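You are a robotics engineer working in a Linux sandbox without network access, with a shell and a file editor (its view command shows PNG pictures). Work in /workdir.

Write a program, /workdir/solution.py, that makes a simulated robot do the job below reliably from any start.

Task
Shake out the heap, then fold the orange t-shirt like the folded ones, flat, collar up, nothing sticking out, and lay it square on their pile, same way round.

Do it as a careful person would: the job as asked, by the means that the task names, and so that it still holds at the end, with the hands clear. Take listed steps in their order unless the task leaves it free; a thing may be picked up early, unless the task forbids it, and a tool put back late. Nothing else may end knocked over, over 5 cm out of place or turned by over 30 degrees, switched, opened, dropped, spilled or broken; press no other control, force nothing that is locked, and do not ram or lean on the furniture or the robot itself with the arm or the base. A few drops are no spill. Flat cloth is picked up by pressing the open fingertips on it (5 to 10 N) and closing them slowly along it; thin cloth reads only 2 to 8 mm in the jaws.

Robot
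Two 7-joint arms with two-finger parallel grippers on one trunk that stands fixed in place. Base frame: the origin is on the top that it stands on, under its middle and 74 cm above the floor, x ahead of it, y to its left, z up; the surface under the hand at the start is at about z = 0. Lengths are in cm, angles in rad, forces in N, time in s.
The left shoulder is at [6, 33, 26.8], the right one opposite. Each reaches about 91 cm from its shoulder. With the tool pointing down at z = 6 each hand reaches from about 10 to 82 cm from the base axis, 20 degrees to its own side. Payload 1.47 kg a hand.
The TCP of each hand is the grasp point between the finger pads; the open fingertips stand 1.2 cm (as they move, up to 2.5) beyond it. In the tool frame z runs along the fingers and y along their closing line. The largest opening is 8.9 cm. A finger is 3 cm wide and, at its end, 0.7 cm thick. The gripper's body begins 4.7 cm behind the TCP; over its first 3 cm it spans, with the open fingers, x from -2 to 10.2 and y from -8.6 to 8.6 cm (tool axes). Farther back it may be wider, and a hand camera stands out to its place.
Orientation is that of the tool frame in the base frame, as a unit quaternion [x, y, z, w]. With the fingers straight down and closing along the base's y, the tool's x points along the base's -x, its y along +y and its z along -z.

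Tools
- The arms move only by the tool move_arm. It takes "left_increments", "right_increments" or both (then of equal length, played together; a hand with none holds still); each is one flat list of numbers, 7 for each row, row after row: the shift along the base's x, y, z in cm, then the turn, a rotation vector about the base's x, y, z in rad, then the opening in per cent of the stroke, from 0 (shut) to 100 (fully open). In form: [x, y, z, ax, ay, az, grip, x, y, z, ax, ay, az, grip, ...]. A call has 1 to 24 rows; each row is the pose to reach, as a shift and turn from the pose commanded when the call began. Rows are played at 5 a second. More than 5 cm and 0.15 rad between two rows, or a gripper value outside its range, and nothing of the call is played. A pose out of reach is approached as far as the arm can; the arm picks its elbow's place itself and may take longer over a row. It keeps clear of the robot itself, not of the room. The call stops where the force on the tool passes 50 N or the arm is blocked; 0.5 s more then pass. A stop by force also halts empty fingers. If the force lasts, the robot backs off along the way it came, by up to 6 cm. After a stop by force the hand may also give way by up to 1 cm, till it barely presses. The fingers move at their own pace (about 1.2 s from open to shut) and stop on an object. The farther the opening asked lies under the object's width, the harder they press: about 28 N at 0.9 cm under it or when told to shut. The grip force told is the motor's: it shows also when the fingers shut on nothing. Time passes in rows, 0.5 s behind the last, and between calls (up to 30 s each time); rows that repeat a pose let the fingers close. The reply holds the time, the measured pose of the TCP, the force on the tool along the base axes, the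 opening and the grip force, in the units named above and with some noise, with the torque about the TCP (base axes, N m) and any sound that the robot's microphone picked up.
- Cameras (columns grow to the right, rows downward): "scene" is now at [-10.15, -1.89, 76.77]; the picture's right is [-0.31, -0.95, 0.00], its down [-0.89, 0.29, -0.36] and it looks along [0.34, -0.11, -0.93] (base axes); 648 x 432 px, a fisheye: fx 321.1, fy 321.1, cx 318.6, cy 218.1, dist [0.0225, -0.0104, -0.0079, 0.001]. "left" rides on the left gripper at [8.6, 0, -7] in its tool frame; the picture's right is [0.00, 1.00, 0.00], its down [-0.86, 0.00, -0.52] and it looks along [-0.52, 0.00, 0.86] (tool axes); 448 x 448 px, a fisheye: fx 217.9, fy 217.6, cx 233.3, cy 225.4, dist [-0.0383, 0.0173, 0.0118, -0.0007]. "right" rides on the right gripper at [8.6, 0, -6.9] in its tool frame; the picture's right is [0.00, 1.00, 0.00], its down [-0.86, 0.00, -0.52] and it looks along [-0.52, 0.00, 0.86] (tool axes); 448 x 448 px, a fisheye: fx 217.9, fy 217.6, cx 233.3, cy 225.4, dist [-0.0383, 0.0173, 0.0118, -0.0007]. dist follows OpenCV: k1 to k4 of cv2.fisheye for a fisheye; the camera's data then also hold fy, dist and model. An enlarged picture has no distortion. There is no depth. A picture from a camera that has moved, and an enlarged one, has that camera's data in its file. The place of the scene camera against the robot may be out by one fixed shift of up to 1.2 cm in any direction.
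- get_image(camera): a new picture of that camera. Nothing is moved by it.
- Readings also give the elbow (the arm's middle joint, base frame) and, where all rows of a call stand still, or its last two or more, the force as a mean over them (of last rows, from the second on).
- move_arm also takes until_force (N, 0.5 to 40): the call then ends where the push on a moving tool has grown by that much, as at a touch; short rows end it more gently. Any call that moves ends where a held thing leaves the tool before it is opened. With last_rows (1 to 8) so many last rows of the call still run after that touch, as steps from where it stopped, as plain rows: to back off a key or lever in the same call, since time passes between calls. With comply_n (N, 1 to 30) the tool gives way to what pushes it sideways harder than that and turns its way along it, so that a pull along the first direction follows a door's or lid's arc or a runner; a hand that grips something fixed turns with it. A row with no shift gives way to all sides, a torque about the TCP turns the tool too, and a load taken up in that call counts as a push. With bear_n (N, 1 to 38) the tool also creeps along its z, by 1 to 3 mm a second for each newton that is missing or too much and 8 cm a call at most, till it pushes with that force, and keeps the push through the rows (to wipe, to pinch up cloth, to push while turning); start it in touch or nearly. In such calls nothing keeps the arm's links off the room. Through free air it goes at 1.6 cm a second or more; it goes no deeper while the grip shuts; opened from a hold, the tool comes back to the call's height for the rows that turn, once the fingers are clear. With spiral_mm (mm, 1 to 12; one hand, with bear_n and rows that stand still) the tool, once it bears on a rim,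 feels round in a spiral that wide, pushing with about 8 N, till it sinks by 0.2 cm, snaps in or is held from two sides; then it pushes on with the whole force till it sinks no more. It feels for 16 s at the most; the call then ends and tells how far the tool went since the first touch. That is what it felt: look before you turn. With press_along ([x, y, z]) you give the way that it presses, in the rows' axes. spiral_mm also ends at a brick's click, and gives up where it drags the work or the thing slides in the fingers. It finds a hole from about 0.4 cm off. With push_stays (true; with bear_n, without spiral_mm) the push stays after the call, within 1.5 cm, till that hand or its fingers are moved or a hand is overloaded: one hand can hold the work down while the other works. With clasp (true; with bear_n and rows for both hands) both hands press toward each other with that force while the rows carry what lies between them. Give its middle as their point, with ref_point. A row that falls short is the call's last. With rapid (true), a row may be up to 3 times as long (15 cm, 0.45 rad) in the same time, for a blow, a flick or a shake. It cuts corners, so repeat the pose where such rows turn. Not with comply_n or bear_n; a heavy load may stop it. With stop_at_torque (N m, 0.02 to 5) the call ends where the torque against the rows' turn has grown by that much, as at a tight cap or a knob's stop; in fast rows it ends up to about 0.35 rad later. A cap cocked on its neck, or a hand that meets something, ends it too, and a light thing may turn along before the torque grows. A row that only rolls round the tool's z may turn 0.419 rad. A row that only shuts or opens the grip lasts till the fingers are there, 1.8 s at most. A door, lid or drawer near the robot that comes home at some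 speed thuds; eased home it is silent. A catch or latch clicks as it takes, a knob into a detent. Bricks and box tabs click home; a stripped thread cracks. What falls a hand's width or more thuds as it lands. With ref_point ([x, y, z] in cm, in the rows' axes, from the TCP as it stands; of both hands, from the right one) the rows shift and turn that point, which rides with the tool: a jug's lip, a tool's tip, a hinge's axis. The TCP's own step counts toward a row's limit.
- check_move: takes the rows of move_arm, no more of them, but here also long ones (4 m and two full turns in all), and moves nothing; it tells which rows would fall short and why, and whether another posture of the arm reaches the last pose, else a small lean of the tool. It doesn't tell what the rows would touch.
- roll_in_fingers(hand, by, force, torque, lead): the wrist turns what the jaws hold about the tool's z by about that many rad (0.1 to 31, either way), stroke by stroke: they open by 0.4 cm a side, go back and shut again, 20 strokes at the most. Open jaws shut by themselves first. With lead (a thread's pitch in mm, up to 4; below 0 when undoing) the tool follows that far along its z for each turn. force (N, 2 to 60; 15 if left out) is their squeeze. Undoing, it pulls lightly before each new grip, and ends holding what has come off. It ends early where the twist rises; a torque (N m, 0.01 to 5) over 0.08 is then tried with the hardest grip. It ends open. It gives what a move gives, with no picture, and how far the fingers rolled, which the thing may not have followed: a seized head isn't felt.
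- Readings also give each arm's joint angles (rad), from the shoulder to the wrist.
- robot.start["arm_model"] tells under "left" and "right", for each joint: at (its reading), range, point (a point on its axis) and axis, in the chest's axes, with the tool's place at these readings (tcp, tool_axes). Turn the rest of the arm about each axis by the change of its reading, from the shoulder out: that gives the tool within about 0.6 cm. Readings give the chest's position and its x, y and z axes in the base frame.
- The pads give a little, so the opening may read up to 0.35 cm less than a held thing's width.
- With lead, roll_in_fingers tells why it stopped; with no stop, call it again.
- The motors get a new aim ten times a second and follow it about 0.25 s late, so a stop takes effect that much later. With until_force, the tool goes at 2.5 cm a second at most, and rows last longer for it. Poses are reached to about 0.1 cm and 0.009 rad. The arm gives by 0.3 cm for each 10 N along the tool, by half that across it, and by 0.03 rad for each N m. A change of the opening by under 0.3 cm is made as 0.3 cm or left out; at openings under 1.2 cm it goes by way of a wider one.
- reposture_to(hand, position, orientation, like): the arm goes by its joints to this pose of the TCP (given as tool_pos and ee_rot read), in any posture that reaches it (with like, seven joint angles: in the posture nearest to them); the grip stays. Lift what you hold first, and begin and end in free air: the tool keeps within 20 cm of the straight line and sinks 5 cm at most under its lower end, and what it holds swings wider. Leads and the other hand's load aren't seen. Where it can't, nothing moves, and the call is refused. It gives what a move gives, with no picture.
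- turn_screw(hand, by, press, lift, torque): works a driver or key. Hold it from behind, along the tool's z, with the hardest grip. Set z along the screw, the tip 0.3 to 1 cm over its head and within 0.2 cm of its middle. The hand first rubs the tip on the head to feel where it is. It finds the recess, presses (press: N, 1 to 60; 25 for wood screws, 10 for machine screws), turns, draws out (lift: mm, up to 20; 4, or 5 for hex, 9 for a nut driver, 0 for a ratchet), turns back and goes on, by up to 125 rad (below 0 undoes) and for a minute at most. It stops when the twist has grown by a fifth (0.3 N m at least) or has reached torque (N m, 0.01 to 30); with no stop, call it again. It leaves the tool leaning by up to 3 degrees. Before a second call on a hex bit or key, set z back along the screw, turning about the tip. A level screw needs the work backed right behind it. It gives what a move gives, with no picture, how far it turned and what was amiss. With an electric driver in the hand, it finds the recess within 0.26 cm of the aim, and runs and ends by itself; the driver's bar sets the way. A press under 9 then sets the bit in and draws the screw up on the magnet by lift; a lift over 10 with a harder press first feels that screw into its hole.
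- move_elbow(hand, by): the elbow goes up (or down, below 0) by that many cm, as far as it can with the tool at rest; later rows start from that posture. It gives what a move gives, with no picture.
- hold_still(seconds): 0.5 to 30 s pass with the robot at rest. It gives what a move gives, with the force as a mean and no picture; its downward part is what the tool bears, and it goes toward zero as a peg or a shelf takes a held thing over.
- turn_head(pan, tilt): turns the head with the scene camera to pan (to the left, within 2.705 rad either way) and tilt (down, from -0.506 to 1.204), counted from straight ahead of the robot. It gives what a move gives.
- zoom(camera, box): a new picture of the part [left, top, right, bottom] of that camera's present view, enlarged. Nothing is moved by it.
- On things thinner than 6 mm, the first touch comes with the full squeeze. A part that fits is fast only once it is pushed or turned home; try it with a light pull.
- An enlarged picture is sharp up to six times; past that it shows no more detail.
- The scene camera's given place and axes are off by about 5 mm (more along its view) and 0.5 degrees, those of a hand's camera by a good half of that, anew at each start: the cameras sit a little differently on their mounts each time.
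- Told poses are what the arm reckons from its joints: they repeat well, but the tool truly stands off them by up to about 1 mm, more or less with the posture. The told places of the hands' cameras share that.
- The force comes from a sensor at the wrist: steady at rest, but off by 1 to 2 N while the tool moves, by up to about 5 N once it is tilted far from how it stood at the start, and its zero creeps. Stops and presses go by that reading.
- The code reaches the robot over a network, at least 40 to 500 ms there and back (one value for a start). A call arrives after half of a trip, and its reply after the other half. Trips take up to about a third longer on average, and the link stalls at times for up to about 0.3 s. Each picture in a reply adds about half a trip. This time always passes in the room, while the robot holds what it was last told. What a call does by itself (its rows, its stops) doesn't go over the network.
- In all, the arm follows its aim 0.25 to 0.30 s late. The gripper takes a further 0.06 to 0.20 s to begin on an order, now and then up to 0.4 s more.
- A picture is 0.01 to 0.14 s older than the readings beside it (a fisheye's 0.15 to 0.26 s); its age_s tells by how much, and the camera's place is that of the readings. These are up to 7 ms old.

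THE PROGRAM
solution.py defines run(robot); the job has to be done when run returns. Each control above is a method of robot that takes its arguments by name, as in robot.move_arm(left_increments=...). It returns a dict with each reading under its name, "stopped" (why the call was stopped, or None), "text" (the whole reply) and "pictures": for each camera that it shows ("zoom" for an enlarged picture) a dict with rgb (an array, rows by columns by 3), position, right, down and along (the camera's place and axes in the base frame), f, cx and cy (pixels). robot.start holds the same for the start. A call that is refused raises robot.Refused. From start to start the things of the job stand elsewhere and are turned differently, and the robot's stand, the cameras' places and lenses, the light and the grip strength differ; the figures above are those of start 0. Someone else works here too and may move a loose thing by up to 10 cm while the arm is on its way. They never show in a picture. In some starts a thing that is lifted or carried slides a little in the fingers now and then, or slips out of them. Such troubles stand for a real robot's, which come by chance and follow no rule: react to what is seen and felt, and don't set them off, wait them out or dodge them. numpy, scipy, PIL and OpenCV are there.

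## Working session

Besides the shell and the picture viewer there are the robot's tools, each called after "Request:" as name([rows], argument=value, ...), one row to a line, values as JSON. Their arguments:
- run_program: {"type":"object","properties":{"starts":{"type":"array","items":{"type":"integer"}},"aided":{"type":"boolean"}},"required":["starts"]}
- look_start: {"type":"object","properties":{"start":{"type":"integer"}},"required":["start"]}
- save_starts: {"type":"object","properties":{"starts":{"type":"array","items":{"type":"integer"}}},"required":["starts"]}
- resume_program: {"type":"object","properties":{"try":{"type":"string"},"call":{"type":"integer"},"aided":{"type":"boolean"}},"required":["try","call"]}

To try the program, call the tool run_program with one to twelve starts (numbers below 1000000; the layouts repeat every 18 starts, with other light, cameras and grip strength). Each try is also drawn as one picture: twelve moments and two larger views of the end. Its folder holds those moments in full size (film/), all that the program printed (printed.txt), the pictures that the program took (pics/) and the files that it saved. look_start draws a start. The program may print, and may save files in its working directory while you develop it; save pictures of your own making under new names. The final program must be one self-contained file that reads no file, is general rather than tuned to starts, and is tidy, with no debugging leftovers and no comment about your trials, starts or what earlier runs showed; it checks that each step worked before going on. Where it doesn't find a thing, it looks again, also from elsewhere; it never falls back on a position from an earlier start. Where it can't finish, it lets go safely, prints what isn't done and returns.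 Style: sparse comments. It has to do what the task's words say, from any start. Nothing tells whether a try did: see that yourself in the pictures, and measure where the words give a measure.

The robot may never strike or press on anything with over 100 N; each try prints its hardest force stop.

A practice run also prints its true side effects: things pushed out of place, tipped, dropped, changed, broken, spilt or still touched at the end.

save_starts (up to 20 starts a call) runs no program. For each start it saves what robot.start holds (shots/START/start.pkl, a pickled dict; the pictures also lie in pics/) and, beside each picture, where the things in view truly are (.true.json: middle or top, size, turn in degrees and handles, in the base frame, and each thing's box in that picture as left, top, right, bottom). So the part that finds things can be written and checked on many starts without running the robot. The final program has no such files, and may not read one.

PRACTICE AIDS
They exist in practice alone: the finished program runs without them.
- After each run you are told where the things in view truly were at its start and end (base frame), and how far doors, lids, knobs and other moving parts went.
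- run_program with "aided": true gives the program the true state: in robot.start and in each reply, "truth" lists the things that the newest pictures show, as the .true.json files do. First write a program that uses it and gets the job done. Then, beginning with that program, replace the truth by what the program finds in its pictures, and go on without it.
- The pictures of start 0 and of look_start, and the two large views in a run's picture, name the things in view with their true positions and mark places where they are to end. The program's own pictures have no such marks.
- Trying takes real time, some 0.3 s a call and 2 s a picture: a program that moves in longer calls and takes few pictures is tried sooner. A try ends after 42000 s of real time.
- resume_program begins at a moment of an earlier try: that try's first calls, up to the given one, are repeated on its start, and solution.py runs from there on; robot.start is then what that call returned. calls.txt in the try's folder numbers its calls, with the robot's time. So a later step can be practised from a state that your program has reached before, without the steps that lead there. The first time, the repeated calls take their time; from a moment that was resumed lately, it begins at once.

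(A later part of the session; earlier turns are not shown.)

```bash
cd /workdir; cat dev/base.py; cat dev/log.py; cat dev/exp3.py; cat dev/build.sh
```

```text
import time
from itertools import combinations
import numpy as np
import cv2
from scipy import ndimage
from scipy.spatial import cKDTree
from scipy.spatial.transform import Rotation as Rot

HANDS = ("left", "right")
SIDE = {"left": 1, "right": -1}
OTHER = {"left": "right", "right": "left"}
PI = np.pi
UP = np.array([0, 0, 1.0])
TIP = 2.5 * UP
PLUMB = np.zeros(3)
STROKE = 0.0888
PPC, X_TOP, Y_LEFT, ROWS, COLS = 5, 78.0, 74.0, 400, 750
GRID = np.stack(np.meshgrid(X_TOP - np.arange(ROWS) / PPC, Y_LEFT - np.arange(COLS) / PPC, indexing="ij"), -1)


def vec(p, z):
    return np.array([p[0], p[1], z], float)


def unit(v):
    return np.asarray(v, float) / (np.linalg.norm(v) + 1e-9)


def perp(v):
    return np.array([-v[1], v[0]])


def angle(v):
    return np.arctan2(v[1], v[0])


def heading(a):
    return np.array([np.cos(a), np.sin(a)])


def wrap(a):
    return (a + PI) % (2 * PI) - PI


def to_px(p):
    p = np.asarray(p, float)
    return np.stack([(Y_LEFT - p[..., 1]) * PPC, (X_TOP - p[..., 0]) * PPC], -1)


def to_xy(q):
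    q = np.asarray(q, float)
    return np.stack([X_TOP - q[..., 1] / PPC, Y_LEFT - q[..., 0] / PPC], -1)


def disc(cm):
    n = 2 * int(round(cm * PPC)) + 1
    return cv2.getStructuringElement(cv2.MORPH_ELLIPSE, (n, n))


def morph(mask, op, cm):
    return cv2.morphologyEx(mask.astype(np.uint8), op, disc(cm)) > 0


def project(pic, pts):
    d = np.asarray(pts, float) - np.asarray(pic["position"])
    x, y, z = d @ np.asarray(pic["right"]), d @ np.asarray(pic["down"]), d @ np.asarray(pic["along"])
    if pic.get("model") == "fisheye":
        r = np.hypot(x, y) + 1e-9
        t = np.arctan2(r, z)
        k, t2 = pic["dist"], t * t
        s = np.where(t < 1.3, t * (1 + t2 * (k[0] + t2 * (k[1] + t2 * (k[2] + t2 * k[3])))) / r, 1e3)
    else:
        s = 1 / np.maximum(z, 1e-3)
    return np.stack([pic["cx"] + pic["f"] * x * s, pic["cy"] + pic.get("fy", pic["f"]) * y * s], -1)


def top_view(pic, z):
    uv = project(pic, np.dstack([GRID, np.full((ROWS, COLS), z)])).astype(np.float32)
    return cv2.remap(pic["rgb"], uv[..., 0], uv[..., 1], cv2.INTER_LINEAR)


def chroma(rgb, blur=0.8):
    v = np.log(cv2.GaussianBlur(rgb.astype(np.float32), (0, 0), blur) + 3)
    return v[..., 0] - v[..., 1], v[..., 1] - v[..., 2]


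def wood_level(rgb, where):
    red, yellow = chroma(rgb)
    ok = where & (rgb[..., 1] > 35) & (red < 0.38) & (yellow > 0.15)
    return float(np.median(red[ok])), float(np.median(yellow[ok]))


def find_table(rgb):
    core = (GRID[..., 0] > 22) & (GRID[..., 0] < 52) & (np.abs(GRID[..., 1]) < 48)
    r0, y0 = wood_level(rgb, core)
    red, yellow = chroma(rgb, 1.2)
    wood = morph((np.abs(red - r0) < 0.085) & (np.abs(yellow - y0) < 0.11) & (rgb[..., 1] > 35), cv2.MORPH_OPEN, 0.8)
    labels, n = ndimage.label(wood)
    keep = np.flatnonzero(np.bincount(labels[core], minlength=n + 1)[1:] > 20 * PPC**2) + 1
    wood = np.isin(labels, keep)
    sides = []
    for axis, sign, span in ((0, 1, (-50, 50)), (1, 1, (25, 52)), (1, -1, (25, 52))):
        reach = np.where(wood, sign * GRID[..., axis], -1e3).max(axis)
        along = GRID[0, :, 1] if axis == 0 else GRID[:, 0, 0]
        ok = (along > span[0]) & (along < span[1]) & (reach > 0)
        t, d = along[ok], reach[ok]
        tries = [(np.sum(np.abs(d - k * t - c) < 0.4), k, c) for k in np.linspace(-0.03, 0.03, 7) for c in (d - k * t)[::6] if c > d.max() - 14]
        _, k, c = max(tries)
        near = np.abs(d - k * t - c) < 0.5
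        sides.append(np.polyfit(t[near], d[near], 1))
    x, y = GRID[..., 0], GRID[..., 1]
    inset = np.minimum.reduce([np.polyval(sides[0], y) - x, np.polyval(sides[1], x) - y, np.polyval(sides[2], x) + y])
    return inset, float(sides[0][1]), float(np.polyval(sides[1], 40)), -float(np.polyval(sides[2], 40))


def blobs(mask, least=25):
    labels, n = ndimage.label(mask)
    sizes = np.bincount(labels.ravel())[1:]
    return [labels == i + 1 for i in np.argsort(-sizes) if sizes[i] > least * PPC**2]


def area(mask):
    return mask.sum() / PPC**2


def outline(mask):
    cs, _ = cv2.findContours(mask.astype(np.uint8), cv2.RETR_EXTERNAL, cv2.CHAIN_APPROX_NONE)
    return to_xy(max(cs, key=len)[:, 0])


def down(yaw, lean=PLUMB):
    return Rot.from_rotvec(lean) * Rot.from_rotvec([0, 0, yaw]) * Rot.from_quat([0, 1, 0, 0])


def split(rot, guess):
    """The yaw (nearest to a guess) and the lean that `down` turns into this orientation."""
    z = -rot.apply(UP)
    lean = unit(np.cross(UP, z)) * np.arccos(np.clip(z[2], -1, 1))
    y = (Rot.from_rotvec(-lean) * rot).apply([0, 1, 0])
    return guess + wrap(np.arctan2(-y[0], y[1]) - guess), lean


def touch_height(grip, lean):
    """Height of the tip point when the fingers, this far open and leaning, meet the table."""
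    return 1.5 * np.sin(np.linalg.norm(lean)) - 1.3 * (grip / 100) ** 3


class Chain:
    def __init__(self, model, chest):
        self.at, self.range = np.array(model["at"]), np.array(model["range"])
        self.point, self.axis = np.array(model["point"]) + chest, np.array(model["axis"])
        self.tcp, self.axes = np.array(model["tcp"]) + chest, np.array(model["tool_axes"]).T

    def forward(self, q):
        R, t, points, axes = np.eye(3), np.zeros(3), [], []
        for p, a, d in zip(self.point, self.axis, q - self.at):
            points.append(R @ p + t)
            axes.append(R @ a)
            Q = cv2.Rodrigues(a * d)[0]
            R, t = R @ Q, R @ (p - Q @ p) + t
        return R @ self.tcp + t, R @ self.axes, np.array(points), np.array(axes)

    def solve(self, pos, rot, q):
        """Joint angles for a pose, with the third joint kept as in q; also the error left."""
        q, goal = np.array(q, float), rot.as_matrix()
        for _ in range(40):
            p, R, points, axes = self.forward(q)
            err = np.r_[pos - p, 25 * cv2.Rodrigues(goal @ R.T)[0].ravel()]
            if np.linalg.norm(err) < 0.05:
                break
            J = np.hstack([np.cross(axes, p - points), 25 * axes]).T
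            J[:, 2] = 0
            dq = J.T @ np.linalg.solve(J @ J.T + 2 * np.eye(6), err)
            q = np.clip(q + dq * min(1, 0.5 / np.abs(dq).max()), self.range[:, 0] + 0.04, self.range[:, 1] - 0.04)
        return q, np.linalg.norm(err)


class Arms:
    def __init__(self, robot):
        self.robot, self.r = robot, robot.start
        self.grip = {h: 0.0 if self.r[h + "_grasp_force"] > 5 else min(self.r[h + "_opening"] / STROKE, 100) for h in HANDS}
        self.yaw = {h: PI * SIDE[h] for h in HANDS}
        self.chain = {h: Chain(MODEL(robot)[h], np.array(self.r["chest position"])) for h in HANDS}

    def pos(self, h):
        return self.r[h + "_tool_pos"] + self.rot(h).apply(TIP)

    def rot(self, h):
        return Rot.from_quat(self.r[h + "_ee_rot"])

    def azimuth(self, h, p):
        return angle(np.asarray(p)[:2] - self.chain[h].point[0, :2])

    def attitude(self, h):
        return split(self.rot(h), self.yaw[h])

    def yaw_for(self, h, p, closing, like=PI):
        """The wrist turn that closes along a direction, nearest to `like` within the wrist's range."""
        mid = self.azimuth(h, p) + SIDE[h] * like
        return mid + wrap(2 * (angle(closing) - PI / 2 - mid)) / 2

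    def slack(self, h, p, lean):
        """How far the wrist is inside the arm's inner and outer reach."""
        axis = Rot.from_rotvec(lean).apply(UP)
        d = p + 27.2 * axis - self.chain[h].point[0]
        along = d @ axis
        reach = np.hypot(along, np.linalg.norm(d - along * axis) - 7.6)
        return min(reach - 14.5, 62.5 - reach)

    def lean_for(self, h, points, axis, like=PLUMB):
        """The lean, changed as little as may be about an axis, with which the hand reaches all the points."""
        tries = [like + vec(unit(axis) * t, 0) for t in sorted(np.arange(-0.9, 0.91, 0.05), key=abs)]
        return max(tries, key=lambda lean: min(0, *(self.slack(h, p, lean) for p in points)))

    def reposture(self, h, pos, yaw):
        az, tcp = self.azimuth(h, pos), pos - down(yaw).apply(TIP)
        like = self.chain[h].solve(tcp, down(yaw), [-SIDE[h] * az, 0, 0, 2, 0, 1, SIDE[h] * (yaw - az) - PI])[0]
        self.r = self.robot.reposture_to(hand=h, position=tcp.tolist(), orientation=down(yaw).as_quat().tolist(), like=like.tolist())
        self.yaw[h] = yaw

    def holds(self, h):
        return self.grip[h] == 0 and self.r[h + "_opening"] > 0.1

    def play(self, rows, **kw):
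        """rows: for each hand a list of (position, yaw, grip, lean). Tells whether all of them were played."""
        n = len(next(iter(rows.values())))
        size = int(np.ceil(n / np.ceil(n / 24)))
        for i in range(0, n, size):
            part, args = {h: seq[i:i + size] for h, seq in rows.items()}, {}
            for h, seq in part.items():
                p0, r0 = np.array(self.r[h + "_tool_pos"]), self.rot(h).inv()
                poses = [(p, down(yaw, lean), g) for p, yaw, g, lean in seq]
                args[h + "_increments"] = [round(float(v), 4) for p, r, g in poses for v in (*(p - r.apply(TIP) - p0), *(r * r0).as_rotvec(), g)]
            self.r = self.robot.move_arm(**args, **kw)
            for h, seq in part.items():
                _, self.yaw[h], self.grip[h], _ = min(seq[::-1], key=lambda row: round(np.linalg.norm(row[0] - self.pos(h)) + 10 * (down(row[1], row[3]) * self.rot(h).inv()).magnitude()))
            if self.r["stopped"] or any(np.linalg.norm((seq[-1][0] - self.pos(h))[:2 if "bear_n" in kw else 3]) > 2 for h, seq in part.items()):
                return False
        return True

    def go(self, ways, step=4.4, turn=0.13, hold=0, **kw):
        """ways: for each hand a list of (position, yaw, grip, lean); None or a missing entry keeps the value."""
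        rows, cur = {h: [] for h in ways}, {}
        for h in ways:
            yaw, lean = self.attitude(h)
            cur[h] = [self.pos(h), yaw, self.grip[h], lean]
        for k in range(len(next(iter(ways.values())))):
            nxt, n = {}, 1
            for h in ways:
                nxt[h] = [c if v is None else np.asarray(v, float) for c, v in zip(cur[h], list(ways[h][k]) + [None] * 3)]
                swing = np.hypot(nxt[h][1] - cur[h][1], np.linalg.norm(nxt[h][3] - cur[h][3])) + 0.3 * abs(nxt[h][1] - cur[h][1]) * np.linalg.norm(nxt[h][3] + cur[h][3])
                n = max(n, int(np.ceil(np.linalg.norm(nxt[h][0] - cur[h][0]) / step)), int(np.ceil(swing / turn)))
            for h in ways:
                for i in range(1, n + 1):
                    p, yaw, g, lean = (a + (b - a) * i / n for a, b in zip(cur[h], nxt[h]))
                    rows[h].append((p, float(yaw), float(g), lean))
            cur = nxt
        return self.play({h: seq + seq[-1:] * hold for h, seq in rows.items()}, **kw)

    def fast(self, ways, step=13, **kw):
        return self.go(ways, step=step, turn=0.4, rapid=True, **kw)


import os, re, sys, pickle, json
LOG = open("log.txt", "w")


def log(*a):
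    print(*a, file=LOG, flush=True)


def MODEL(robot):
    return robot.start.get("arm_model") or ARM_MODEL


class Logged:
    def __init__(self, robot):
        self.robot, self.start, self.Refused = robot, robot.start, robot.Refused
        self.t0, self.n, self.clock, self.truth = time.time(), 0, robot.start["clock"], robot.start.get("truth")

    def __getattr__(self, name):
        def call(**kw):
            t = time.time()
            r = getattr(self.robot, name)(**kw)
            self.n += 1
            self.truth = r.get("truth", self.truth)
            extra = [l for l in r["text"].split("\n") if not re.match(r"(clock|left_|right_|chest|head pan|left joints|right joints|taken|[\d.]+ times)", l)]
            c = r.get("clock", self.clock)
            who = sys._getframe(1)
            while who.f_code.co_name in ("play", "go", "fast", "call", "<lambda>"):
                who = who.f_back
            s = f"#{self.n} {who.f_code.co_name}:{name} t={c:.1f} (+{c - self.clock:.1f}, real {time.time() - t:.0f}/{time.time() - self.t0:.0f})"
            if "left_tool_pos" in r:
                for h in HANDS:
                    s += f" | {h[0]} {np.round(r[h + '_tool_pos'], 1).tolist()} F{np.round(r[h + '_ft_force']).astype(int).tolist()} o{r[h + '_opening']} g{r[h + '_grasp_force']:.0f} j3={r[h + '_joint angles'][2]:.1f}"
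            log(s, " / ".join(extra)[:260], "STOP" if r.get("stopped") else "")
            self.clock = c
            return r
        return call


def start_no():
    return int(re.search(r"start(\d+)", os.getcwd()).group(1))


ARM_MODEL = {'left': {'at': [0.67544, -0.32987, -0.27, 2.17154, -0.09041, 1.28997, -2.69933], 'range': [[-3.05433, 3.05433], [-2.02458, 2.05949], [-3.05433, 3.05433], [-0.05236, 3.15905], [-3.05433, 3.05433], [-1.65806, 3.10669], [-3.05433, 3.05433]], 'point': [[6.0, 33.0, 0.0], [6.0, 33.0, 0.0], [-1.41, 38.93, 27.72], [3.21, 37.03, 29.36], [35.15, 22.6, 27.28], [35.15, 22.6, 27.28], [42.01, 19.33, 17.58]], 'axis': [[0.0, 0.0, -1.0], [0.6252, 0.7804, 0.0], [0.2528, -0.2025, -0.9461], [0.4056, 0.91, -0.0864], [-0.8675, 0.413, 0.2772], [0.4299, 0.9029, 0.0003], [-0.0001, -0.0003, 1.0]], 'slides': [False, False, False, False, False, False, False], 'tcp': [42.01, 19.34, 2.6], 'tool_axes': [[-1.0, 0.0022, -0.0001], [0.0022, 1.0, 0.0003], [0.0001, 0.0003, -1.0]]}, 'right': {'at': [1.39173, -0.56235, -0.84544, 2.20313, -0.42185, 1.35438, -2.41623], 'range': [[-3.05433, 3.05433], [-2.02458, 2.05949], [-3.05433, 3.05433], [-0.05236, 3.15905], [-3.05433, 3.05433], [-1.65806, 3.10669], [-3.05433, 3.05433]], 'point': [[6.0, -33.0, 0.0], [6.0, -33.0, 0.0], [3.22, -48.37, 24.79], [7.61, -46.17, 26.65], [35.87, -25.34, 26.21], [35.87, -25.34, 26.21], [41.56, -20.3, 16.51]], 'axis': [[0.0, 0.0, 1.0], [-0.984, 0.1781, 0.0], [-0.095, -0.5247, 0.846], [-0.5401, 0.741, 0.399], [0.7307, 0.6481, -0.2146], [-0.6638, 0.748, -0.001], [0.0008, -0.0006, -1.0]], 'slides': [False, False, False, False, False, False, False], 'tcp': [41.57, -20.31, 1.53], 'tool_axes': [[-1.0, -0.0005, -0.0008], [-0.0005, 1.0, -0.0006], [0.0008, -0.0006, -1.0]]}}


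P = {}
COUNT = [0]


def dev_look(J, pic):
    COUNT[0] += 1
    cv2.imwrite(f"look{COUNT[0]:02d}.png", top_view(pic, 0.4)[20:400, 60:680, ::-1])
    log("look", COUNT[0], J.mask is not None and round(area(J.mask)), J.robot.truth and {k: v for k, v in J.robot.truth[0].items() if k in ("own_corners", "neck", "lies_open", "top_z")})


def dev_snap(J, hands):
    for h in hands:
        J.robot.get_image(camera=h)


def dev_zoom(J, p, z):
    u, v = project(J.scene, vec(p, z)).astype(int)
    J.robot.zoom(camera="scene", box=[max(int(u) - 90, 0), max(int(v) - 90, 0), int(u) + 90, int(v) + 90])


def dev_pairs(J, rim, corners, pairs):
    im = cv2.imread(f"look{COUNT[0]:02d}.png")
    px = lambda p: (to_px(p) - [60, 20]).astype(int)
    for p in rim.edge[rim.stitched][::3]:
        cv2.circle(im, px(p), 1, (0, 255, 255), -1)
    for i in corners:
        cv2.line(im, px(rim.edge[i]), px(rim.edge[i] + unit(rim.out[i]) * 3), (255, 0, 0), 2)
    if pairs:
        best = max(pairs, key=lambda k: k[0])
        for p, _ in best[2]:
            cv2.circle(im, px(p), 6, (0, 255, 0) if best[1] else (255, 255, 255), 2)
    cv2.imwrite(f"look{COUNT[0]:02d}.png", im)


VARIANTS = {1: dict(steps=3), 2: dict(steps=4)}


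def run(robot):
    P.update(VARIANTS.get(start_no(), {}))
    log("P", P)
    J = Job(Logged(robot))
    t0, misses = time.time(), 0
    try:
        for h in HANDS:
            J.reset_arm(h)
        J.survey()
        for n in range(P.get("steps", 40)):
            try:
                if misses:
                    J.recover()
                if misses >= 6:
                    break
                if time.time() - t0 > P.get("limit", 11000) and not J.laid:
                    J.look()
                    log("TIME")
                    break
                if J.step(afresh=misses >= 3):
                    log("DONE", n, round(time.time() - t0))
                    dev_zoom(J, J.pile.o, 4)
                    log("end", J.robot.truth)
                    if not P.pop("again", 0):
                        return
                    J.frame, J.folded = None, ()
                    J.shake_one(J.pile.at(0, 4.4), J.pile.v, J.height + 1.5)
                misses = 0
            except (Retry, robot.Refused) as e:
                log("RETRY", e)
                misses += 1
        log("left", J.robot.truth)
    except Exception:
        import traceback
        log(traceback.format_exc())
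#!/bin/sh
cd /workdir; cat dev/base.py dev/log.py dev/shape.py dev/work.py dev/exp3.py > solution.py
```

```bash
cd /workdir; cat dev/shape.py
```

```text
HALF = np.array([(0, 0), (18.25, 0), (18.25, 29.7), (22.1, 28.1), (28.1, 38.1), (15.5, 46.0), (6.3, 50.3), (3.5, 49.1), (0, 48.8)])
SIDE_SEAM, LENGTH, CUFF = HALF[1, 0], HALF[:, 1].max(), HALF[3:5].mean(0)
COLLAR_TO_DAISY = 18.2
SHAKE = (6, -5, -5, 6) * 2 + (0,)
SPREAD = (0, 0, 18), (0.8, 0.2, 36), (1.6, 0.4, 55), (2.6, 0.6, 75), (3.8, 0.8, 98), (3.8, 3.5, 98)


def wipe(length):
    return (0, 0, 50), (length, 0, 50), (length, 3, 50)


def trace(poly, step=1.0):
    """Evenly spaced points round a closed polygon."""
    poly = np.vstack([poly, poly[:1]])
    s = np.r_[0, np.cumsum(np.linalg.norm(np.diff(poly, axis=0), axis=1))]
    return np.stack([np.interp(np.arange(0, s[-1], step), s, c) for c in poly.T], -1)


SHIRT = trace(np.vstack([HALF, HALF[-2:0:-1] * [-1, 1]]))


def sample(image, p):
    c, r = np.moveaxis(np.round(to_px(p)).astype(int), -1, 0)
    return image[np.clip(r, 0, ROWS - 1), np.clip(c, 0, COLS - 1)]


def paint(poly):
    return cv2.fillPoly(np.zeros((ROWS, COLS), np.uint8), [np.round(to_px(poly)).astype(np.int32)], 1) > 0


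def centre(mask):
    return GRID[mask].mean(0)


class Frame:
    """Axes on the table: b along the direction `turn`, a across it."""

    def __init__(self, origin, turn):
        self.lay(origin, turn)

    def lay(self, origin, turn):
        self.o, self.turn = np.asarray(origin, float), turn
        self.v = heading(turn)
        self.u = -perp(self.v)

    def at(self, a, b):
        return self.o + np.multiply.outer(a, self.u) + np.multiply.outer(b, self.v)

    def of(self, p):
        return np.stack([(p - self.o) @ self.u, (p - self.o) @ self.v], -1)


class Pose(Frame):
    """A model outline laid on a seen one, free to narrow and to shear a little."""

    def __init__(self, start, model, edge, blind):
        self.lay(start.o, start.turn)
        tree, self.warp, (a, b) = cKDTree(edge), np.array([1.0, 0.0]), model.T
        weight = np.where(b > 46, 3, np.where(np.abs(a) > SIDE_SEAM + 0.5, 0.3, 1))
        for soft, stiff in np.repeat([(4, 1e6), (2, 1e6), (2, 300), (1, 300), (0.7, 300)], 7, axis=0):
            self.points = p = self.at(a * self.warp[0], b + a * self.warp[1])
            d, i = tree.query(p)
            seen = weight * ~sample(blind, p) + 1e-9
            w = seen / (1 + (d / soft) ** 2) ** 2
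            cp, cq = np.average(p, 0, w), np.average(edge[i], 0, w)
            m, n = p - cp, edge[i] - cq
            t = np.arctan2(w @ (m[:, 0] * n[:, 1] - m[:, 1] * n[:, 0]), w @ (m * n).sum(1))
            self.lay(cq + (self.o - cp) * np.cos(t) + perp(self.o - cp) * np.sin(t), self.turn + t)
            self.warp = (w * a @ (self.of(edge[i]) - model * [0, 1]) + [stiff, 0]) / (w @ a**2 + stiff)
        self.hem, self.miss = b.min(), np.average(np.minimum(d, 3), weights=seen)
        self.off = ((d > 1.5) & (seen > 0.5))[(np.abs(a) < SIDE_SEAM - 3) | (b < 25)].mean()


class View:
    """A picture laid out on the plane at height z, and what in it is cloth or robot."""

    def __init__(self, pic, z, inset, margin=0.5):
        rgb, eye = top_view(pic, z), np.asarray(pic["position"])
        ground = eye[:2] + (GRID - eye[:2]) * eye[2] / (eye[2] - z)
        self.seen = morph(rgb.max(2) > 8, cv2.MORPH_ERODE, 0.4) & (sample(inset, ground) > margin)
        r0, y0 = wood_level(rgb, self.seen)
        self.red, yellow = chroma(rgb)
        orange = morph(self.seen & (rgb[..., 0] > 14) & (self.red > r0 + 0.21), cv2.MORPH_OPEN, 0.3)
        bright = self.seen & (rgb[..., 1] > 0.7 * np.median(rgb[self.seen & ~orange, 1]))
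        white = self.seen & (rgb[..., 1] > 70) & (self.red + yellow < r0 + y0 - 0.2)
        self.robot = morph(morph(white & ~ndimage.binary_fill_holes(orange), cv2.MORPH_OPEN, 2), cv2.MORPH_DILATE, 1)
        ink = bright & (white | (self.red - yellow > r0 - y0 + 0.15)) & morph(orange, cv2.MORPH_DILATE, 2.5) & ~self.robot
        self.cloth = ndimage.binary_fill_holes(orange | morph(orange | ink, cv2.MORPH_OPEN, 0.6))

    def daisy(self, mask):
        """Middle of the print on a piece of cloth, if it shows."""
        within = morph(ndimage.binary_fill_holes(morph(mask, cv2.MORPH_CLOSE, 1)), cv2.MORPH_ERODE, 0.6)
        pale = (self.red < np.median(self.red[mask]) - 0.27) & within
        found = blobs(morph(ndimage.binary_fill_holes(pale), cv2.MORPH_OPEN, 1), 6)
        return centre(found[0]) if found else None

    def piece(self, p):
        """The piece of cloth nearest to a point, and its print."""
        found = blobs(self.cloth, 100)
        if not found:
            return None, None
        mask = min(found, key=lambda m: np.linalg.norm(centre(m) - p))
        return mask, self.daisy(mask)


class Packet(Frame):
    """A folded shirt: the origin is its middle and b runs from the collar to the fold."""

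    def __init__(self, mask, spot):
        hull = paint(cv2.convexHull(outline(mask).astype(np.float32))[:, 0])
        mask = mask | hull & (np.linalg.norm(GRID - spot, axis=-1) < 10)  # the lettering can pass for table
        edge = trace(outline(mask), 0.3)
        turn = -np.radians(cv2.minAreaRect(to_px(edge).astype(np.float32))[2])
        o = centre(mask)
        turn += np.round(wrap(angle(spot - o) - turn) / (PI / 2)) * PI / 2
        for _ in range(3):
            self.lay(o, turn)
            ab, at, slope = self.of(edge), np.zeros((2, 2)), []
            for axis in (0, 1):
                for k, sign in enumerate((-1, 1)):
                    t, d = ab[(sign * ab[:, axis] > 0) & (np.abs(ab[:, 1 - axis]) < 0.75 * np.abs(ab[:, 1 - axis]).max())].T[[1 - axis, axis]]
                    at[axis, k] = np.median(d)
                    slope.append(np.polyfit(t, d, 1)[0] * (2 * axis - 1))
            o, turn = self.at(*at.mean(1)), turn + np.median(slope)
        self.lay(o, turn)
        self.size = at[:, 1] - at[:, 0]
        beyond = (np.abs(self.of(edge)) - self.size / 2).max(1)
        self.bulge, self.dent, self.spot = beyond.max(), -np.percentile(beyond, 8), self.of(spot)


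class Rim:
    """The outline of a crumpled shirt: its convex corners, and where a stitched hem runs along it."""
    STEP = 0.25

    def __init__(self, mask, pic):
        self.edge = edge = ndimage.gaussian_filter1d(trace(outline(mask), self.STEP), 1.5, axis=0, mode="wrap")
        chord = lambda n: (edge - np.roll(edge, n, 0)) / (np.linalg.norm(edge - np.roll(edge, n, 0), axis=1, keepdims=True) + 1e-6)
        inward = (chord(4) - chord(-4))[:, ::-1] * [-0.5, 0.5]
        inward *= 1 if sample(mask, edge + inward).mean() > 0.5 else -1
        across = edge[:, None] + inward[:, None] * np.arange(0.6, 2.35, 0.1)[:, None]
        uv = project(pic, np.dstack([across, np.full(across.shape[:2], 0.4)])).astype(np.float32)
        shade = cv2.remap(np.log(pic["rgb"][..., 0].astype(np.float32) + 5), uv[..., 0], uv[..., 1], cv2.INTER_LINEAR)
        shade = ndimage.gaussian_filter1d(shade, 2, axis=0, mode="wrap")
        line = (np.minimum(shade[:, :-8], shade[:, 8:]) - shade[:, 4:-4]).max(1)
        self.stitched = ndimage.median_filter(line, 15, mode="wrap") > 0.04
        self.out = chord(16) + chord(-16)
        self.sharp = sharp = np.linalg.norm(self.out, axis=1) * ((self.out * inward).sum(1) < 0)
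        self.corners = np.flatnonzero((sharp == ndimage.maximum_filter1d(sharp, 33, mode="wrap")) & (sharp >= min(0.65, 0.8 * sharp.max())))

    def run(self, i, n):
        """The longest stitched stretch within n steps from point i."""
        labels, _ = ndimage.label(self.stitched[(i + np.sign(n) * np.arange(abs(n))) % len(self.edge)])
        return np.bincount(labels)[1:].max(initial=0) * self.STEP

    def on_hem(self, i):
        """Whether a stitched edge longer than a cuff ends at this corner."""
        return max(self.run(i, 70), self.run(i, -70)) > 14

    def hem(self, i, j):
        """How much of the straight edge between two corners is bottom hem."""
        half = len(self.edge) // 2
        n, d = (j - i + half) % len(self.edge) - half, np.linalg.norm(self.edge[i] - self.edge[j])
        run = self.run(i, n)
        return run / d if 24 < d < 39.5 and abs(n) * self.STEP < 1.25 * d and run > 14 else 0
```

```bash
cd /workdir; sed -n 222,310p dev/work.py
```

```text
            raise
        self.let_go(dict.fromkeys(at, way), release)

    def extent(self, f, s, b, most):
        """How far out to one side the cloth reaches at b."""
        a = np.arange(14, most + 0.1, 0.1)
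        return a[sample((self.mask | self.blind) & ~self.by_pile, f.at(s * a, b))].max(initial=14)

    def fold_side(self, f, s):
        grip, depth, way = 55, 3.0, -s * f.u
        gap = grip * STROKE
        free = lambda p: sample(self.inset, p) > 2.2 and p[0] > P.get("near_x", 15.5) and self.off_arms(p) > 19.5
        low = next((b for b in np.arange(4 + f.hem, 14, 0.25) if free(f.at(s * SIDE_SEAM, b))), 14)
        high = np.interp(self.extent(f, s, 35, CUFF[0]), (22, 25), (P.get("high", 38.5), CUFF[1]))  # a tucked sleeve is held near the shoulder
        edges = (high, CUFF[0]), (low, SIDE_SEAM + 1)
        at_cuff, at_hem = (f.at(s * (self.extent(f, s, b, most) - depth + gap / 2), b) for b, most in edges)
        own = "left" if way[1] < 0 else "right"
        points = {own: at_cuff, OTHER[own]: at_hem}
        reach = {h: s * f.of(p)[0] - gap / 2 - self.half for h, p in points.items()}
        arcs = {h: (reach[h], max(0.7 * reach[h], 4.2), P.get("side_z", 1.3) + 0.7 * (p is at_cuff) * len(self.folded)) for h, p in points.items()}
        pull = 0 if self.folded or f.v[0] > 0 else np.clip(f.at(0, 42)[1] * np.sign(way[1]) - 1, 0, 6)
        at = self.pinch({h: self.grasp(h, p, way, also=[p - way * pull, p + way * 2 * reach[h]], twist=0.6) for h, p in points.items()}, grip)
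        f.lay(f.o - way * (gap / 2 + pull), f.turn)
        self.folded += (s,)
        self.turn_over(at, arcs, way, wipe(4.5), pull)

    def fold_half(self, f):
        depth, both = P.get("half_depth", 6.1), np.array([-8, 8])
        gap = depth + 0.7
        free = lambda p: sample(self.inset, p) > 1.2 and p[0] > (9.6 if abs(p[1]) > 4 else 10.7)
        b = next((b for b in np.arange(LENGTH - depth, 38, -0.5) if all(map(free, f.at(both, b + gap / 2)))), 38)
        points, _ = self.share(*f.at(both, b + gap / 2))
        at = self.pinch({h: self.grasp(h, p, f.v, 1.6 * PI) for h, p in points.items()}, gap / STROKE)
        f.lay(f.at(0, gap / 2), f.turn)
        reach = b - P.get("crease", 24.1) - f.hem / 2
        self.turn_over(at, dict.fromkeys(at, (reach, 0.8 * reach, P.get("half_z", 2.0))), -f.v, SPREAD)

    def tow(self, k):
        """Tows the folded shirt by its fold until it lies the same way round as the pile, handy for both arms."""
        h, grip, radius = "right", 60, P.get("radius", 17)
        turn = wrap(self.pile.turn - k.turn - 0.7) + 0.7
        p = k.at(0, k.size[1] / 2 - P.get("tow_depth", 3) + grip * STROKE / 2)
        start = p - k.v * radius
        goal = np.array([min(self.far - 7, 52) - radius, -7])
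        first = start + k.v * np.clip((goal - start) @ k.v, 2, 30)
        goal = goal if abs(turn) > 1 else first + np.clip(goal - first, -4, 4)
        path = [(first + (goal - first) * t + heading(k.turn + turn * t) * radius, turn * t) for t in np.linspace(0, 1, 2 + int(abs(turn) / 0.125))]
        _, yaw, _ = grasp = self.grasp(h, p, k.v, PI + turn / 2)
        at = self.pinch({h: grasp}, grip)[h]
        self.move({h: [(at + vec(q - p, P.get("tow_lift", 1.0)), yaw + t) for q, t in path]}, step=3.5, turn=0.14, hold=1)
        self.let_go({h: heading(k.turn + turn)}, wipe(2))

    def carry(self, k):
        """Hangs the folded shirt from the corners of its open end and lays it on the pile, fold first."""
        A, pile = self.arms, self.pile
        to_fold = k.size[1] / 2 - k.spot[1]
        upper, under = to_fold + COLLAR_TO_DAISY, LENGTH - self.frame.hem - 1.3 - COLLAR_TO_DAISY - to_fold
        depth = np.clip(max(k.size[1] - upper + 5, k.size[1] - under + 4.2), 5.2, 7.3)  # deep enough to catch both layers
        log("depth", round(depth, 1))  #dev
        grip, across, drop = min((depth + 1.5) / STROKE, 98), k.size[0] / 2 - 2.4, k.size[1] - 1 - depth
        points = {h: k.at(-SIDE[h] * across, depth - k.size[1] / 2 - grip * STROKE / 2) for h in HANDS}
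        like = {"left": 1.6 * PI, "right": 0.7 * PI}
        grasps = {h: (p, A.yaw_for(h, p, k.v, like[h]), vec(k.v * 0.3 * (h == "right"), 0)) for h, p in points.items()}
        at = self.pinch(grasps, grip)
        across = np.linalg.norm((at["left"] - at["right"])[:2]) / 2

        def pose(h, f, b, z, tilt):
            _, yaw, lean = grasps[h]
            turn = wrap(f.turn - k.turn)
            yaw, lean = split(Rot.from_rotvec(vec(f.u * tilt, 0)) * Rot.from_rotvec(UP * turn) * down(yaw, lean), yaw + turn)
            p = vec(f.at(-SIDE[h] * across, b), z + 0.45 * (h == "right" and z < self.height + 4))
            return p, yaw, None, A.lean_for(h, [p, p - vec(4 * f.v, 0)], f.u, lean)

        b0, high = k.of((at["left"] + at["right"])[:2] / 2)[1], self.height + drop + 4
        steps = [(b0 + 3, 8.5, 0), (b0 + 14, drop, 0.4), (b0 + 17, high + 1, 0.6)]
        self.move({h: [pose(h, k, *step) for step in steps] for h in HANDS}, step=4.2)
        end = depth - k.size[1] / 2 + P.get("end", -1.1)
        start = end + drop + P.get("over", 1.5)
        self.move({h: [pose(h, pile, start, high - 1, 1.0)] for h in HANDS}, step=3.5, hold=2)
        self.laid = True
        steps = [(start - 4, drop - 2, 0.9), (end + 6, 7, 0.45), (end + 2, 3, 0.3), (end, 1.8, 0.25)]
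        self.move({h: [pose(h, pile, b, self.height + z, tilt) for b, z, tilt in steps] for h in HANDS}, step=3, hold=1)
        self.let_go(dict.fromkeys(HANDS, -pile.v), SPREAD + P.get("back", ((-3, 10, 98),)))

    # Shaking out

    def hanging(self, x, top, below=0):
        """How far the cloth hangs down in the plane at x, and whether the print, this far below the hands, faces the robot."""
        y = np.mean([self.arms.pos(h)[1] for h in HANDS if self.arms.holds(h)])
```

```bash
cd /workdir; cat dev/t17.py; cat dev/fake.py; cat dev/fin2.py; cat dev/t14.py; cat dev/t8.py; ls runs | tail -30
```

```text
"""t17.py ROUND start.look,...: most creased spot"""
from replay import *
import multiprocessing as mp
rnd=int(sys.argv[1]); want={}
for a in sys.argv[2].split(','): want.setdefault(int(a.split('.')[0]),[]).append(int(a.split('.')[1]))
def one(s):
    ims=[]
    for n,J,t in looks(rnd,s):
        if n not in want[s]: continue
        rgb=S.top_view(J.pic,0.4); v=J.view
        shade=np.log(rgb[...,0].astype(np.float32)+5)
        plain=S.morph(J.mask&(v.red>np.median(v.red[J.mask])-0.15),cv2.MORPH_ERODE,0.8)
        d=np.abs(cv2.GaussianBlur(shade,(0,0),1)-cv2.GaussianBlur(shade,(0,0),3))*plain
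        e=cv2.GaussianBlur(d,(0,0),2.5*S.PPC)
        p=S.GRID.reshape(-1,2)[(e*plain).argmax()]
        im=rgb[...,::-1].copy(); px=lambda p:S.to_px(p).astype(int)
        cv2.circle(im,px(p),9,(255,0,255),2)
        for c in t['own_corners'][2:]: cv2.circle(im,px(c[:2]),3,(0,255,0),-1)
        im=im[20:380,220:580]; cv2.putText(im,f'{s}.{n}',(4,14),0,0.5,(255,255,0),1); ims.append(im)
    return ims
a=sum(mp.Pool(6).map(one,list(want)),[]); a+=[a[0]*0]*(-len(a)%5)
cv2.imwrite('/workdir/pics/m.png',np.vstack([np.hstack(a[i:i+5]) for i in range(0,len(a),5)]))
"""Dry run: a stand-in robot that checks row limits and reach, with still pictures."""
import sys, pickle, json, os, importlib.util, numpy as np
from scipy.spatial.transform import Rotation as Rot
K=int(sys.argv[1]); k=K%18; os.makedirs(f'/tmp/dry_start{K}',exist_ok=True)
s=pickle.load(open(f'/workdir/shots/{k}/start.pkl','rb')); s['truth']=json.load(open(f'/workdir/shots/{k}/pics/000_scene.true.json'))['things']
os.chdir(f'/tmp/dry_start{K}')
spec=importlib.util.spec_from_file_location('sol','/workdir/solution.py'); S=importlib.util.module_from_spec(spec); spec.loader.exec_module(S)
t=s['truth'][0]; c=np.array(t['own_corners'])[:,:2]; FAR=float(sys.argv[2]) if len(sys.argv)>2 else max(c[:2,0].max()+2,58)
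SH=S.paint(S.Frame(c[:2].mean(0),S.angle(S.perp(c[0]-c[1]))).at(*S.SHIRT.T)) if t['lies_open']>.9 else np.linalg.norm(S.GRID-t['centre'][:2],axis=-1)<10
class Fake:
    class Refused(Exception): pass
    def __init__(f):
        f.start=s; f.s={a:b for a,b in s.items() if a!='pictures'}; f.s['text']=''
        f.ch={h:S.Chain(s['arm_model'][h],np.array(s['chest position'])) for h in S.HANDS}
    def out(f,**k): return {**f.s,'pictures':{},**k}
    def turn_head(f,**k): return f.out()
    def hold_still(f,**k): return f.out()
    def render(f,pos,right,down,along,fl,n):
        v,u=np.mgrid[:n[0],:n[1]]; u=(u-n[1]/2)/fl; v=(v-n[0]/2)/fl; r=np.hypot(u,v)+1e-9; fish=fl<400; q=np.sin(r)/r if fish else 1+0*r; d=(np.cos(r) if fish else 1+0*r)[...,None]*along+(u*q)[...,None]*right+(v*q)[...,None]*down
        hit=lambda z:(pos+d*((z-pos[2])/np.minimum(d[...,2],-1e-3))[...,None])[...,:2]
        img=np.zeros((*n,3),np.uint8); img[:]=(120,70,40); p=hit(0)
        img[(p[...,0]<FAR)&(np.abs(p[...,1]-2)<63)]=(170,140,100)
        img[S.sample(SH,p)]=(170,85,55)
        t=s['truth'][1]; F=S.Frame(t['centre'][:2],np.radians(t['yaw']-90))
        for z in (1,2,3.1): img[(np.abs(F.of(hit(z)))<[10.75,12.2]).all(-1)]=(170,85,55)
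        img[np.linalg.norm(F.of(hit(4.1))-[0,6],axis=-1)<2.6]=(220,215,200)
        return dict(model='fisheye' if fish else None,dist=[0]*4,rgb=img,position=list(pos),right=list(right),down=list(down),along=list(along),f=fl,cx=n[1]/2,cy=n[0]/2)
    def scene(f,fl,n): return f.render(np.array([-9,0,77.4]),np.array([0,-1.,0]),np.array([-.89,0,-.4555]),np.array([.4555,0,-.89]),fl,n)
    def get_image(f,camera):
        if camera=='scene': return f.out(pictures={camera:f.scene(321,(432,648))})
        R=Rot.from_quat(f.s[camera+'_ee_rot'])
        return f.out(pictures={camera:f.render(f.s[camera+'_tool_pos']+R.apply([8.6,0,-7]),R.apply([0,1,0]),R.apply([-.857,0,-.516]),R.apply([-.516,0,.857]),218,(448,448))})
    def zoom(f,camera,box): return f.out(pictures={'zoom':f.scene(430,(648,648))})
    def put(f,h,p,r,q):
        q,e=f.ch[h].solve(np.array(p),r,q)
        f.s[h+'_tool_pos']=list(p); f.s[h+'_ee_rot']=list(r.as_quat()); f.s[h+'_joint angles']=list(q); return e
    def reposture_to(f,hand,position,orientation,like):
        f.put(hand,position,Rot.from_quat(orientation),like); return f.out()
    def move_arm(f,rapid=False,**k):
        t=''
        for h in S.HANDS:
            if h+'_increments' not in k: continue
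            rows=np.array(k[h+'_increments']).reshape(-1,7); assert len(rows)<=24; rows=rows[:2] if 'until_force' in k else rows
            p0,r0=np.array(f.s[h+'_tool_pos']),Rot.from_quat(f.s[h+'_ee_rot']); pp,pr=np.zeros(3),Rot.identity()
            for i,w in enumerate(rows):
                r=Rot.from_rotvec(w[3:6]); m=3 if rapid else 1
                assert np.linalg.norm(w[:3]-pp)<=5*m and (r*pr.inv()).magnitude()<=0.15*m and 0<=w[6]<=100,(h,i,w)
                pp,pr=w[:3],r
                e=f.put(h,p0+w[:3],r*r0,f.s[h+'_joint angles'])
                if e>0.5: t=f'REACH {h} row {i} err {e:.1f} q {np.round(f.s[h+"_joint angles"],1)}'
            f.s[h+'_opening']=max(0.3,round(w[6]*0.0888,2))
        f.s['clock']+=0.2*len(rows)+0.6
        return f.out(text=t)
S.run(Fake())
"""fin2.py ROUND starts [W]: each check of the stack (top view) with the pile's true box"""
import sys,json,glob,cv2,re,numpy as np,ast
sys.path.insert(0,'/workdir'); import solution as S
def load(f):
    p=json.load(open(f[:-4]+'.json')); p['rgb']=cv2.imread(f)[...,::-1].copy(); return p
cells=[]; W=int(sys.argv[3]) if len(sys.argv)>3 else 400
for s in sys.argv[2].split(','):
    d=glob.glob(f'/workdir/runs/{int(sys.argv[1]):03d}_*start{s}')[0]
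    th=json.load(open(f'/workdir/shots/{int(s)%18}/pics/000_scene.true.json'))['things']
    F=S.Frame(th[1]['centre'][:2],np.radians(th[1]['yaw']-90))
    files=[f for f in sorted(glob.glob(d+'/pics/*.png')) if '/000_' not in f]; k=0
    for l in open(d+'/log.txt'):
        if l[0]=='#' and re.search(r':(get_image|zoom) ',l): k+=1
        elif l.startswith('on pile'):
            p=load(files[k-1])
            a,b=np.meshgrid(np.linspace(-17,17,W),np.linspace(17,-17,W))
            uv=S.project(p,np.dstack([F.at(a,b),np.full(a.shape,5.4)])).astype(np.float32)
            im=cv2.remap(p['rgb'],uv[...,0],uv[...,1],cv2.INTER_CUBIC)[...,::-1].copy()
            px=lambda ab:np.int32((np.array(ab)*[1,-1]+17)*W/34)
            cv2.rectangle(im,px((-10.75,-12.2)),px((10.75,12.2)),(0,255,0),1)
            cv2.putText(im,s,(4,14),0,0.5,(255,255,0),1); cells.append(im)
        elif l.startswith('end ['):
            t=ast.literal_eval(l[4:])[0]; q=F.of(np.array(t['own_corners'])[:,:2])
            for i,v in enumerate(q): cv2.circle(im,px(v),4,(0,255,255) if i<2 else (255,0,255),-1)
            print(s,'centre',F.of(np.array(t['centre'][:2])).round(1),'corners',F.of(np.array(t['corners'])[:,:2]).round(1).tolist(),'neck',F.of(np.array(t['neck'][:2])).round(1),'top',t['top_z'],t['lies_open'])
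n=min(len(cells),2000//W); cells+=[cells[0]*0]*(-len(cells)%n)
cv2.imwrite('/workdir/pics/m.png',np.vstack([np.hstack(cells[i:i+n]) for i in range(0,len(cells),n)]))
"""t14.py ROUND:starts,...: crease positions against the true neck and hem middle after each side fold"""
from replay import *
import multiprocessing as mp
def one(a):
    rnd,s=a; d=glob.glob(f'/workdir/runs/{rnd:03d}_*start{s}')[0]; L=open(d+'/log.txt').read().split('\n')
    info={}
    for i,l in enumerate(L):
        if l.startswith('look '):
            n=int(l.split()[1]); m=re.match(r'match \((.*?)\) \[(.*?)\] (\S+)',L[i+1])
            if m: info[n]=(tuple(int(v) for v in re.findall('-?1',m[1])),S.Frame(np.array(m[2].split(),float),float(m[3])))
    out=[]; st={}
    for n,J,t in looks(rnd,s):
        if n not in info or not t or J.mask is None: continue
        fo,f=info[n]; neck=f.of(np.array(t['neck'][:2])); oc=f.of(np.array(t['own_corners'])[:,:2])
        def ext(sg,b):
            a=np.arange(5,32,.1); return a[S.sample(J.mask,f.at(sg*a,b))].max(initial=0)
        st[n]=dict(fo=fo,neck=neck,oc=oc,e={sg:[ext(sg,b) for b in (8,25,33,35,38,41,44)] for sg in(-1,1)},far=f.v[0]>0,y=f.at(0,42)[1])
        if fo and n-1 in st and st[n-1]['fo']==fo[:-1]:
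            sg=fo[-1]; p=st[n-1]; e=st[n]['e'][sg]; c=p['oc'][2:][np.argmax(sg*p['oc'][2:,0])]
            out.append(f"{rnd} {s:3d} {'H' if s%18 in(1,4,6,10) else ' '} {'F' if p['far'] else 'N'} fold{len(fo)} s={sg:2d} y={p['y']:5.1f} | before ext25/33/35/38/41/44 {np.round(p['e'][sg][1:],1)} neck {sg*p['neck'][0]:4.1f} cuff {sg*c[0]:.1f},{c[1]:.1f} | crease-neck b41 {e[5]-sg*neck[0]:.1f} b33 {e[2]-sg*neck[0]:.1f} b8 {e[0]-sg*neck[0]:.1f}")
    return out
jobs=[(int(r),int(d.split('start')[-1])) for r in sys.argv[1].split(',') for d in sorted(glob.glob(f'/workdir/runs/{int(r):03d}_*start*'))]
res=sum(mp.Pool(6).map(one,jobs),[])
for k in ('fold1','fold2'):
    for h in (' H ','   '): print('\n'.join(l for l in res if k in l and l[6:9]==h)); print()
"""t8.py ROUND starts: what the present code decides at each recorded look"""
from replay import *
import multiprocessing as mp
rnd=int(sys.argv[1])
def one(s):
    out,ims=[],[]
    for n,J,t in looks(rnd,s):
        act=[]
        im=S.top_view(J.pic,0.4)[...,::-1].copy(); px=lambda p:S.to_px(p).astype(int)
        def pairs(J,rim,corners,pairs):
            for p in rim.edge[rim.stitched][::3]: cv2.circle(im,px(p),2,(0,255,255),-1)
            for i in corners: cv2.line(im,px(rim.edge[i]),px(rim.edge[i]+S.unit(rim.out[i])*3),(255,0,0),2)
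        S.dev_pairs=pairs
        def two(ends,hem):
            J.hold=hem
            act.append(f'two {hem}')
            for p,_ in ends: cv2.circle(im,px(p),8,(0,255,0) if hem else (255,255,255),3)
            J.held=[p for p,_ in ends]
        def one_(p,out,z=0): act.append('one'); cv2.circle(im,px(p),8,(255,0,255),3); J.held=[np.array([38,-42])]
        def side(f,s_):
            act.append(f'side {s_}'); J.frame,J.folded=f,(*J.folded,s_)
            for p in f.at(*S.SHIRT.T): cv2.circle(im,px(p),1,(0,255,0),-1)
        J.shake_two,J.shake_one,J.fold_side=two,one_,side
        J.fold_half=lambda f:act.append('half'); J.tow=lambda k:act.append('tow'); J.carry=lambda *a:act.append('carry'); J.search=lambda laid:act.append('search'); J.laid=None
        J.look=lambda:None
        J.step(); del J.look
        if J.mask is not None: cv2.polylines(im,[px(S.outline(J.mask))],True,(255,255,0),1)
        out.append(f'{s}.{n} {act} | '+' | '.join(LINES)); LINES.clear()
        im=cv2.resize(im[20:400,160:660],(250,190),interpolation=cv2.INTER_AREA); cv2.putText(im,f'{s}.{n} {act}',(4,14),0,0.45,(255,255,0),1); ims.append(im)
    return out,ims
res=mp.Pool(6).map(one,[int(v) for v in sys.argv[2].split(',')])
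for o,_ in res: print('\n'.join(l[:330] for l in o)) if len(sys.argv)>3 else 0
a=sum((i for _,i in res),[]); a+=[a[0]*0]*(-len(a)%8)
cv2.imwrite('/workdir/pics/m.png',np.vstack([np.hstack(a[i:i+8]) for i in range(0,len(a),8)]))
016_start2
016_start3
016_start5
016_start7
016_start8
016_start9
017_start0
017_start11
017_start12
017_start13
017_start15
017_start18
017_start2
017_start3
017_start5
017_start7
017_start8
017_start9
018_start253
018_start256
018_start258
018_start262
018_start271
018_start274
018_start276
018_start280
018_start289
018_start292
018_start294
018_start298
```

```bash
cd /workdir; cat dev/replay.py; python3 dev/t8.py 18 256,294,292; grep -c . runs/018_start256/log.txt
```

```text
"""Rebuilds a Job at each look of a recorded try."""
import sys,json,glob,cv2,re,ast,os,numpy as np
os.makedirs('/tmp/rep_start0',exist_ok=True); os.chdir('/tmp/rep_start0')
sys.path.insert(0,'/workdir'); import solution as S
S.dev_look=lambda *a:None
LINES=[]
S.log=lambda *a:LINES.append(' '.join(map(str,a)))
def load(f):
    p=json.load(open(f[:-4]+'.json')); p['rgb']=cv2.imread(f)[...,::-1].copy(); return p
def looks(rnd,s):
    d=glob.glob(f'/workdir/runs/{rnd:03d}_*start{s}')[0]
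    files=[f for f in sorted(glob.glob(d+'/pics/*.png')) if '/000_' not in f]; k=0; seq=[]
    for l in open(d+'/log.txt'):
        if l[0]=='#' and re.search(r':(get_image|zoom) ',l): seq.append(('pic',files[k])); k+=1
        elif l[0]=='#': seq.append(('move',None))
        elif l.startswith('look '): seq.append(('look',l))
    pics=[f for t,f in seq if t=='pic']
    import pickle
    st=pickle.load(open(f'/workdir/shots/{s%18}/start.pkl','rb'))
    q=[]; hp=pics[2:4]
    class R:
        start=st
        def zoom(self,**k): return {'pictures':{'zoom':load(q.pop(0))}}
        def get_image(self,camera): return {'pictures':{camera:load(hp.pop(0))}}
    J=S.Job(R()); J.scene=load(pics[0]); J.set_table(); q.append(pics[1])
    J.from_above=lambda pts:[J.hand_picture('left') for p in pts]
    assert J.find_pile(),'no pile'; n=0
    J.find_pile=lambda:LINES.append('PILE MOVED') and False
    J.hp,J.seq=hp,seq
    for i,(t,l) in enumerate(seq):
        if t=='look':
            n+=1; q[:]=[seq[i-1][1]]; J.look(); q[:]=[seq[i+1][1] if i+1<len(seq) and seq[i+1][0]=='pic' and 'zoom' in seq[i+1][1] else seq[i-1][1]]*3
            J.pic={**load(seq[i-1][1])}; J.pic['position']=np.array(J.pic['position'])+S.vec(J.shift,0); J.i=i
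            m=re.search(r'\{.*\}',l)
            yield n,J,ast.literal_eval(m[0]) if m else None
239
```

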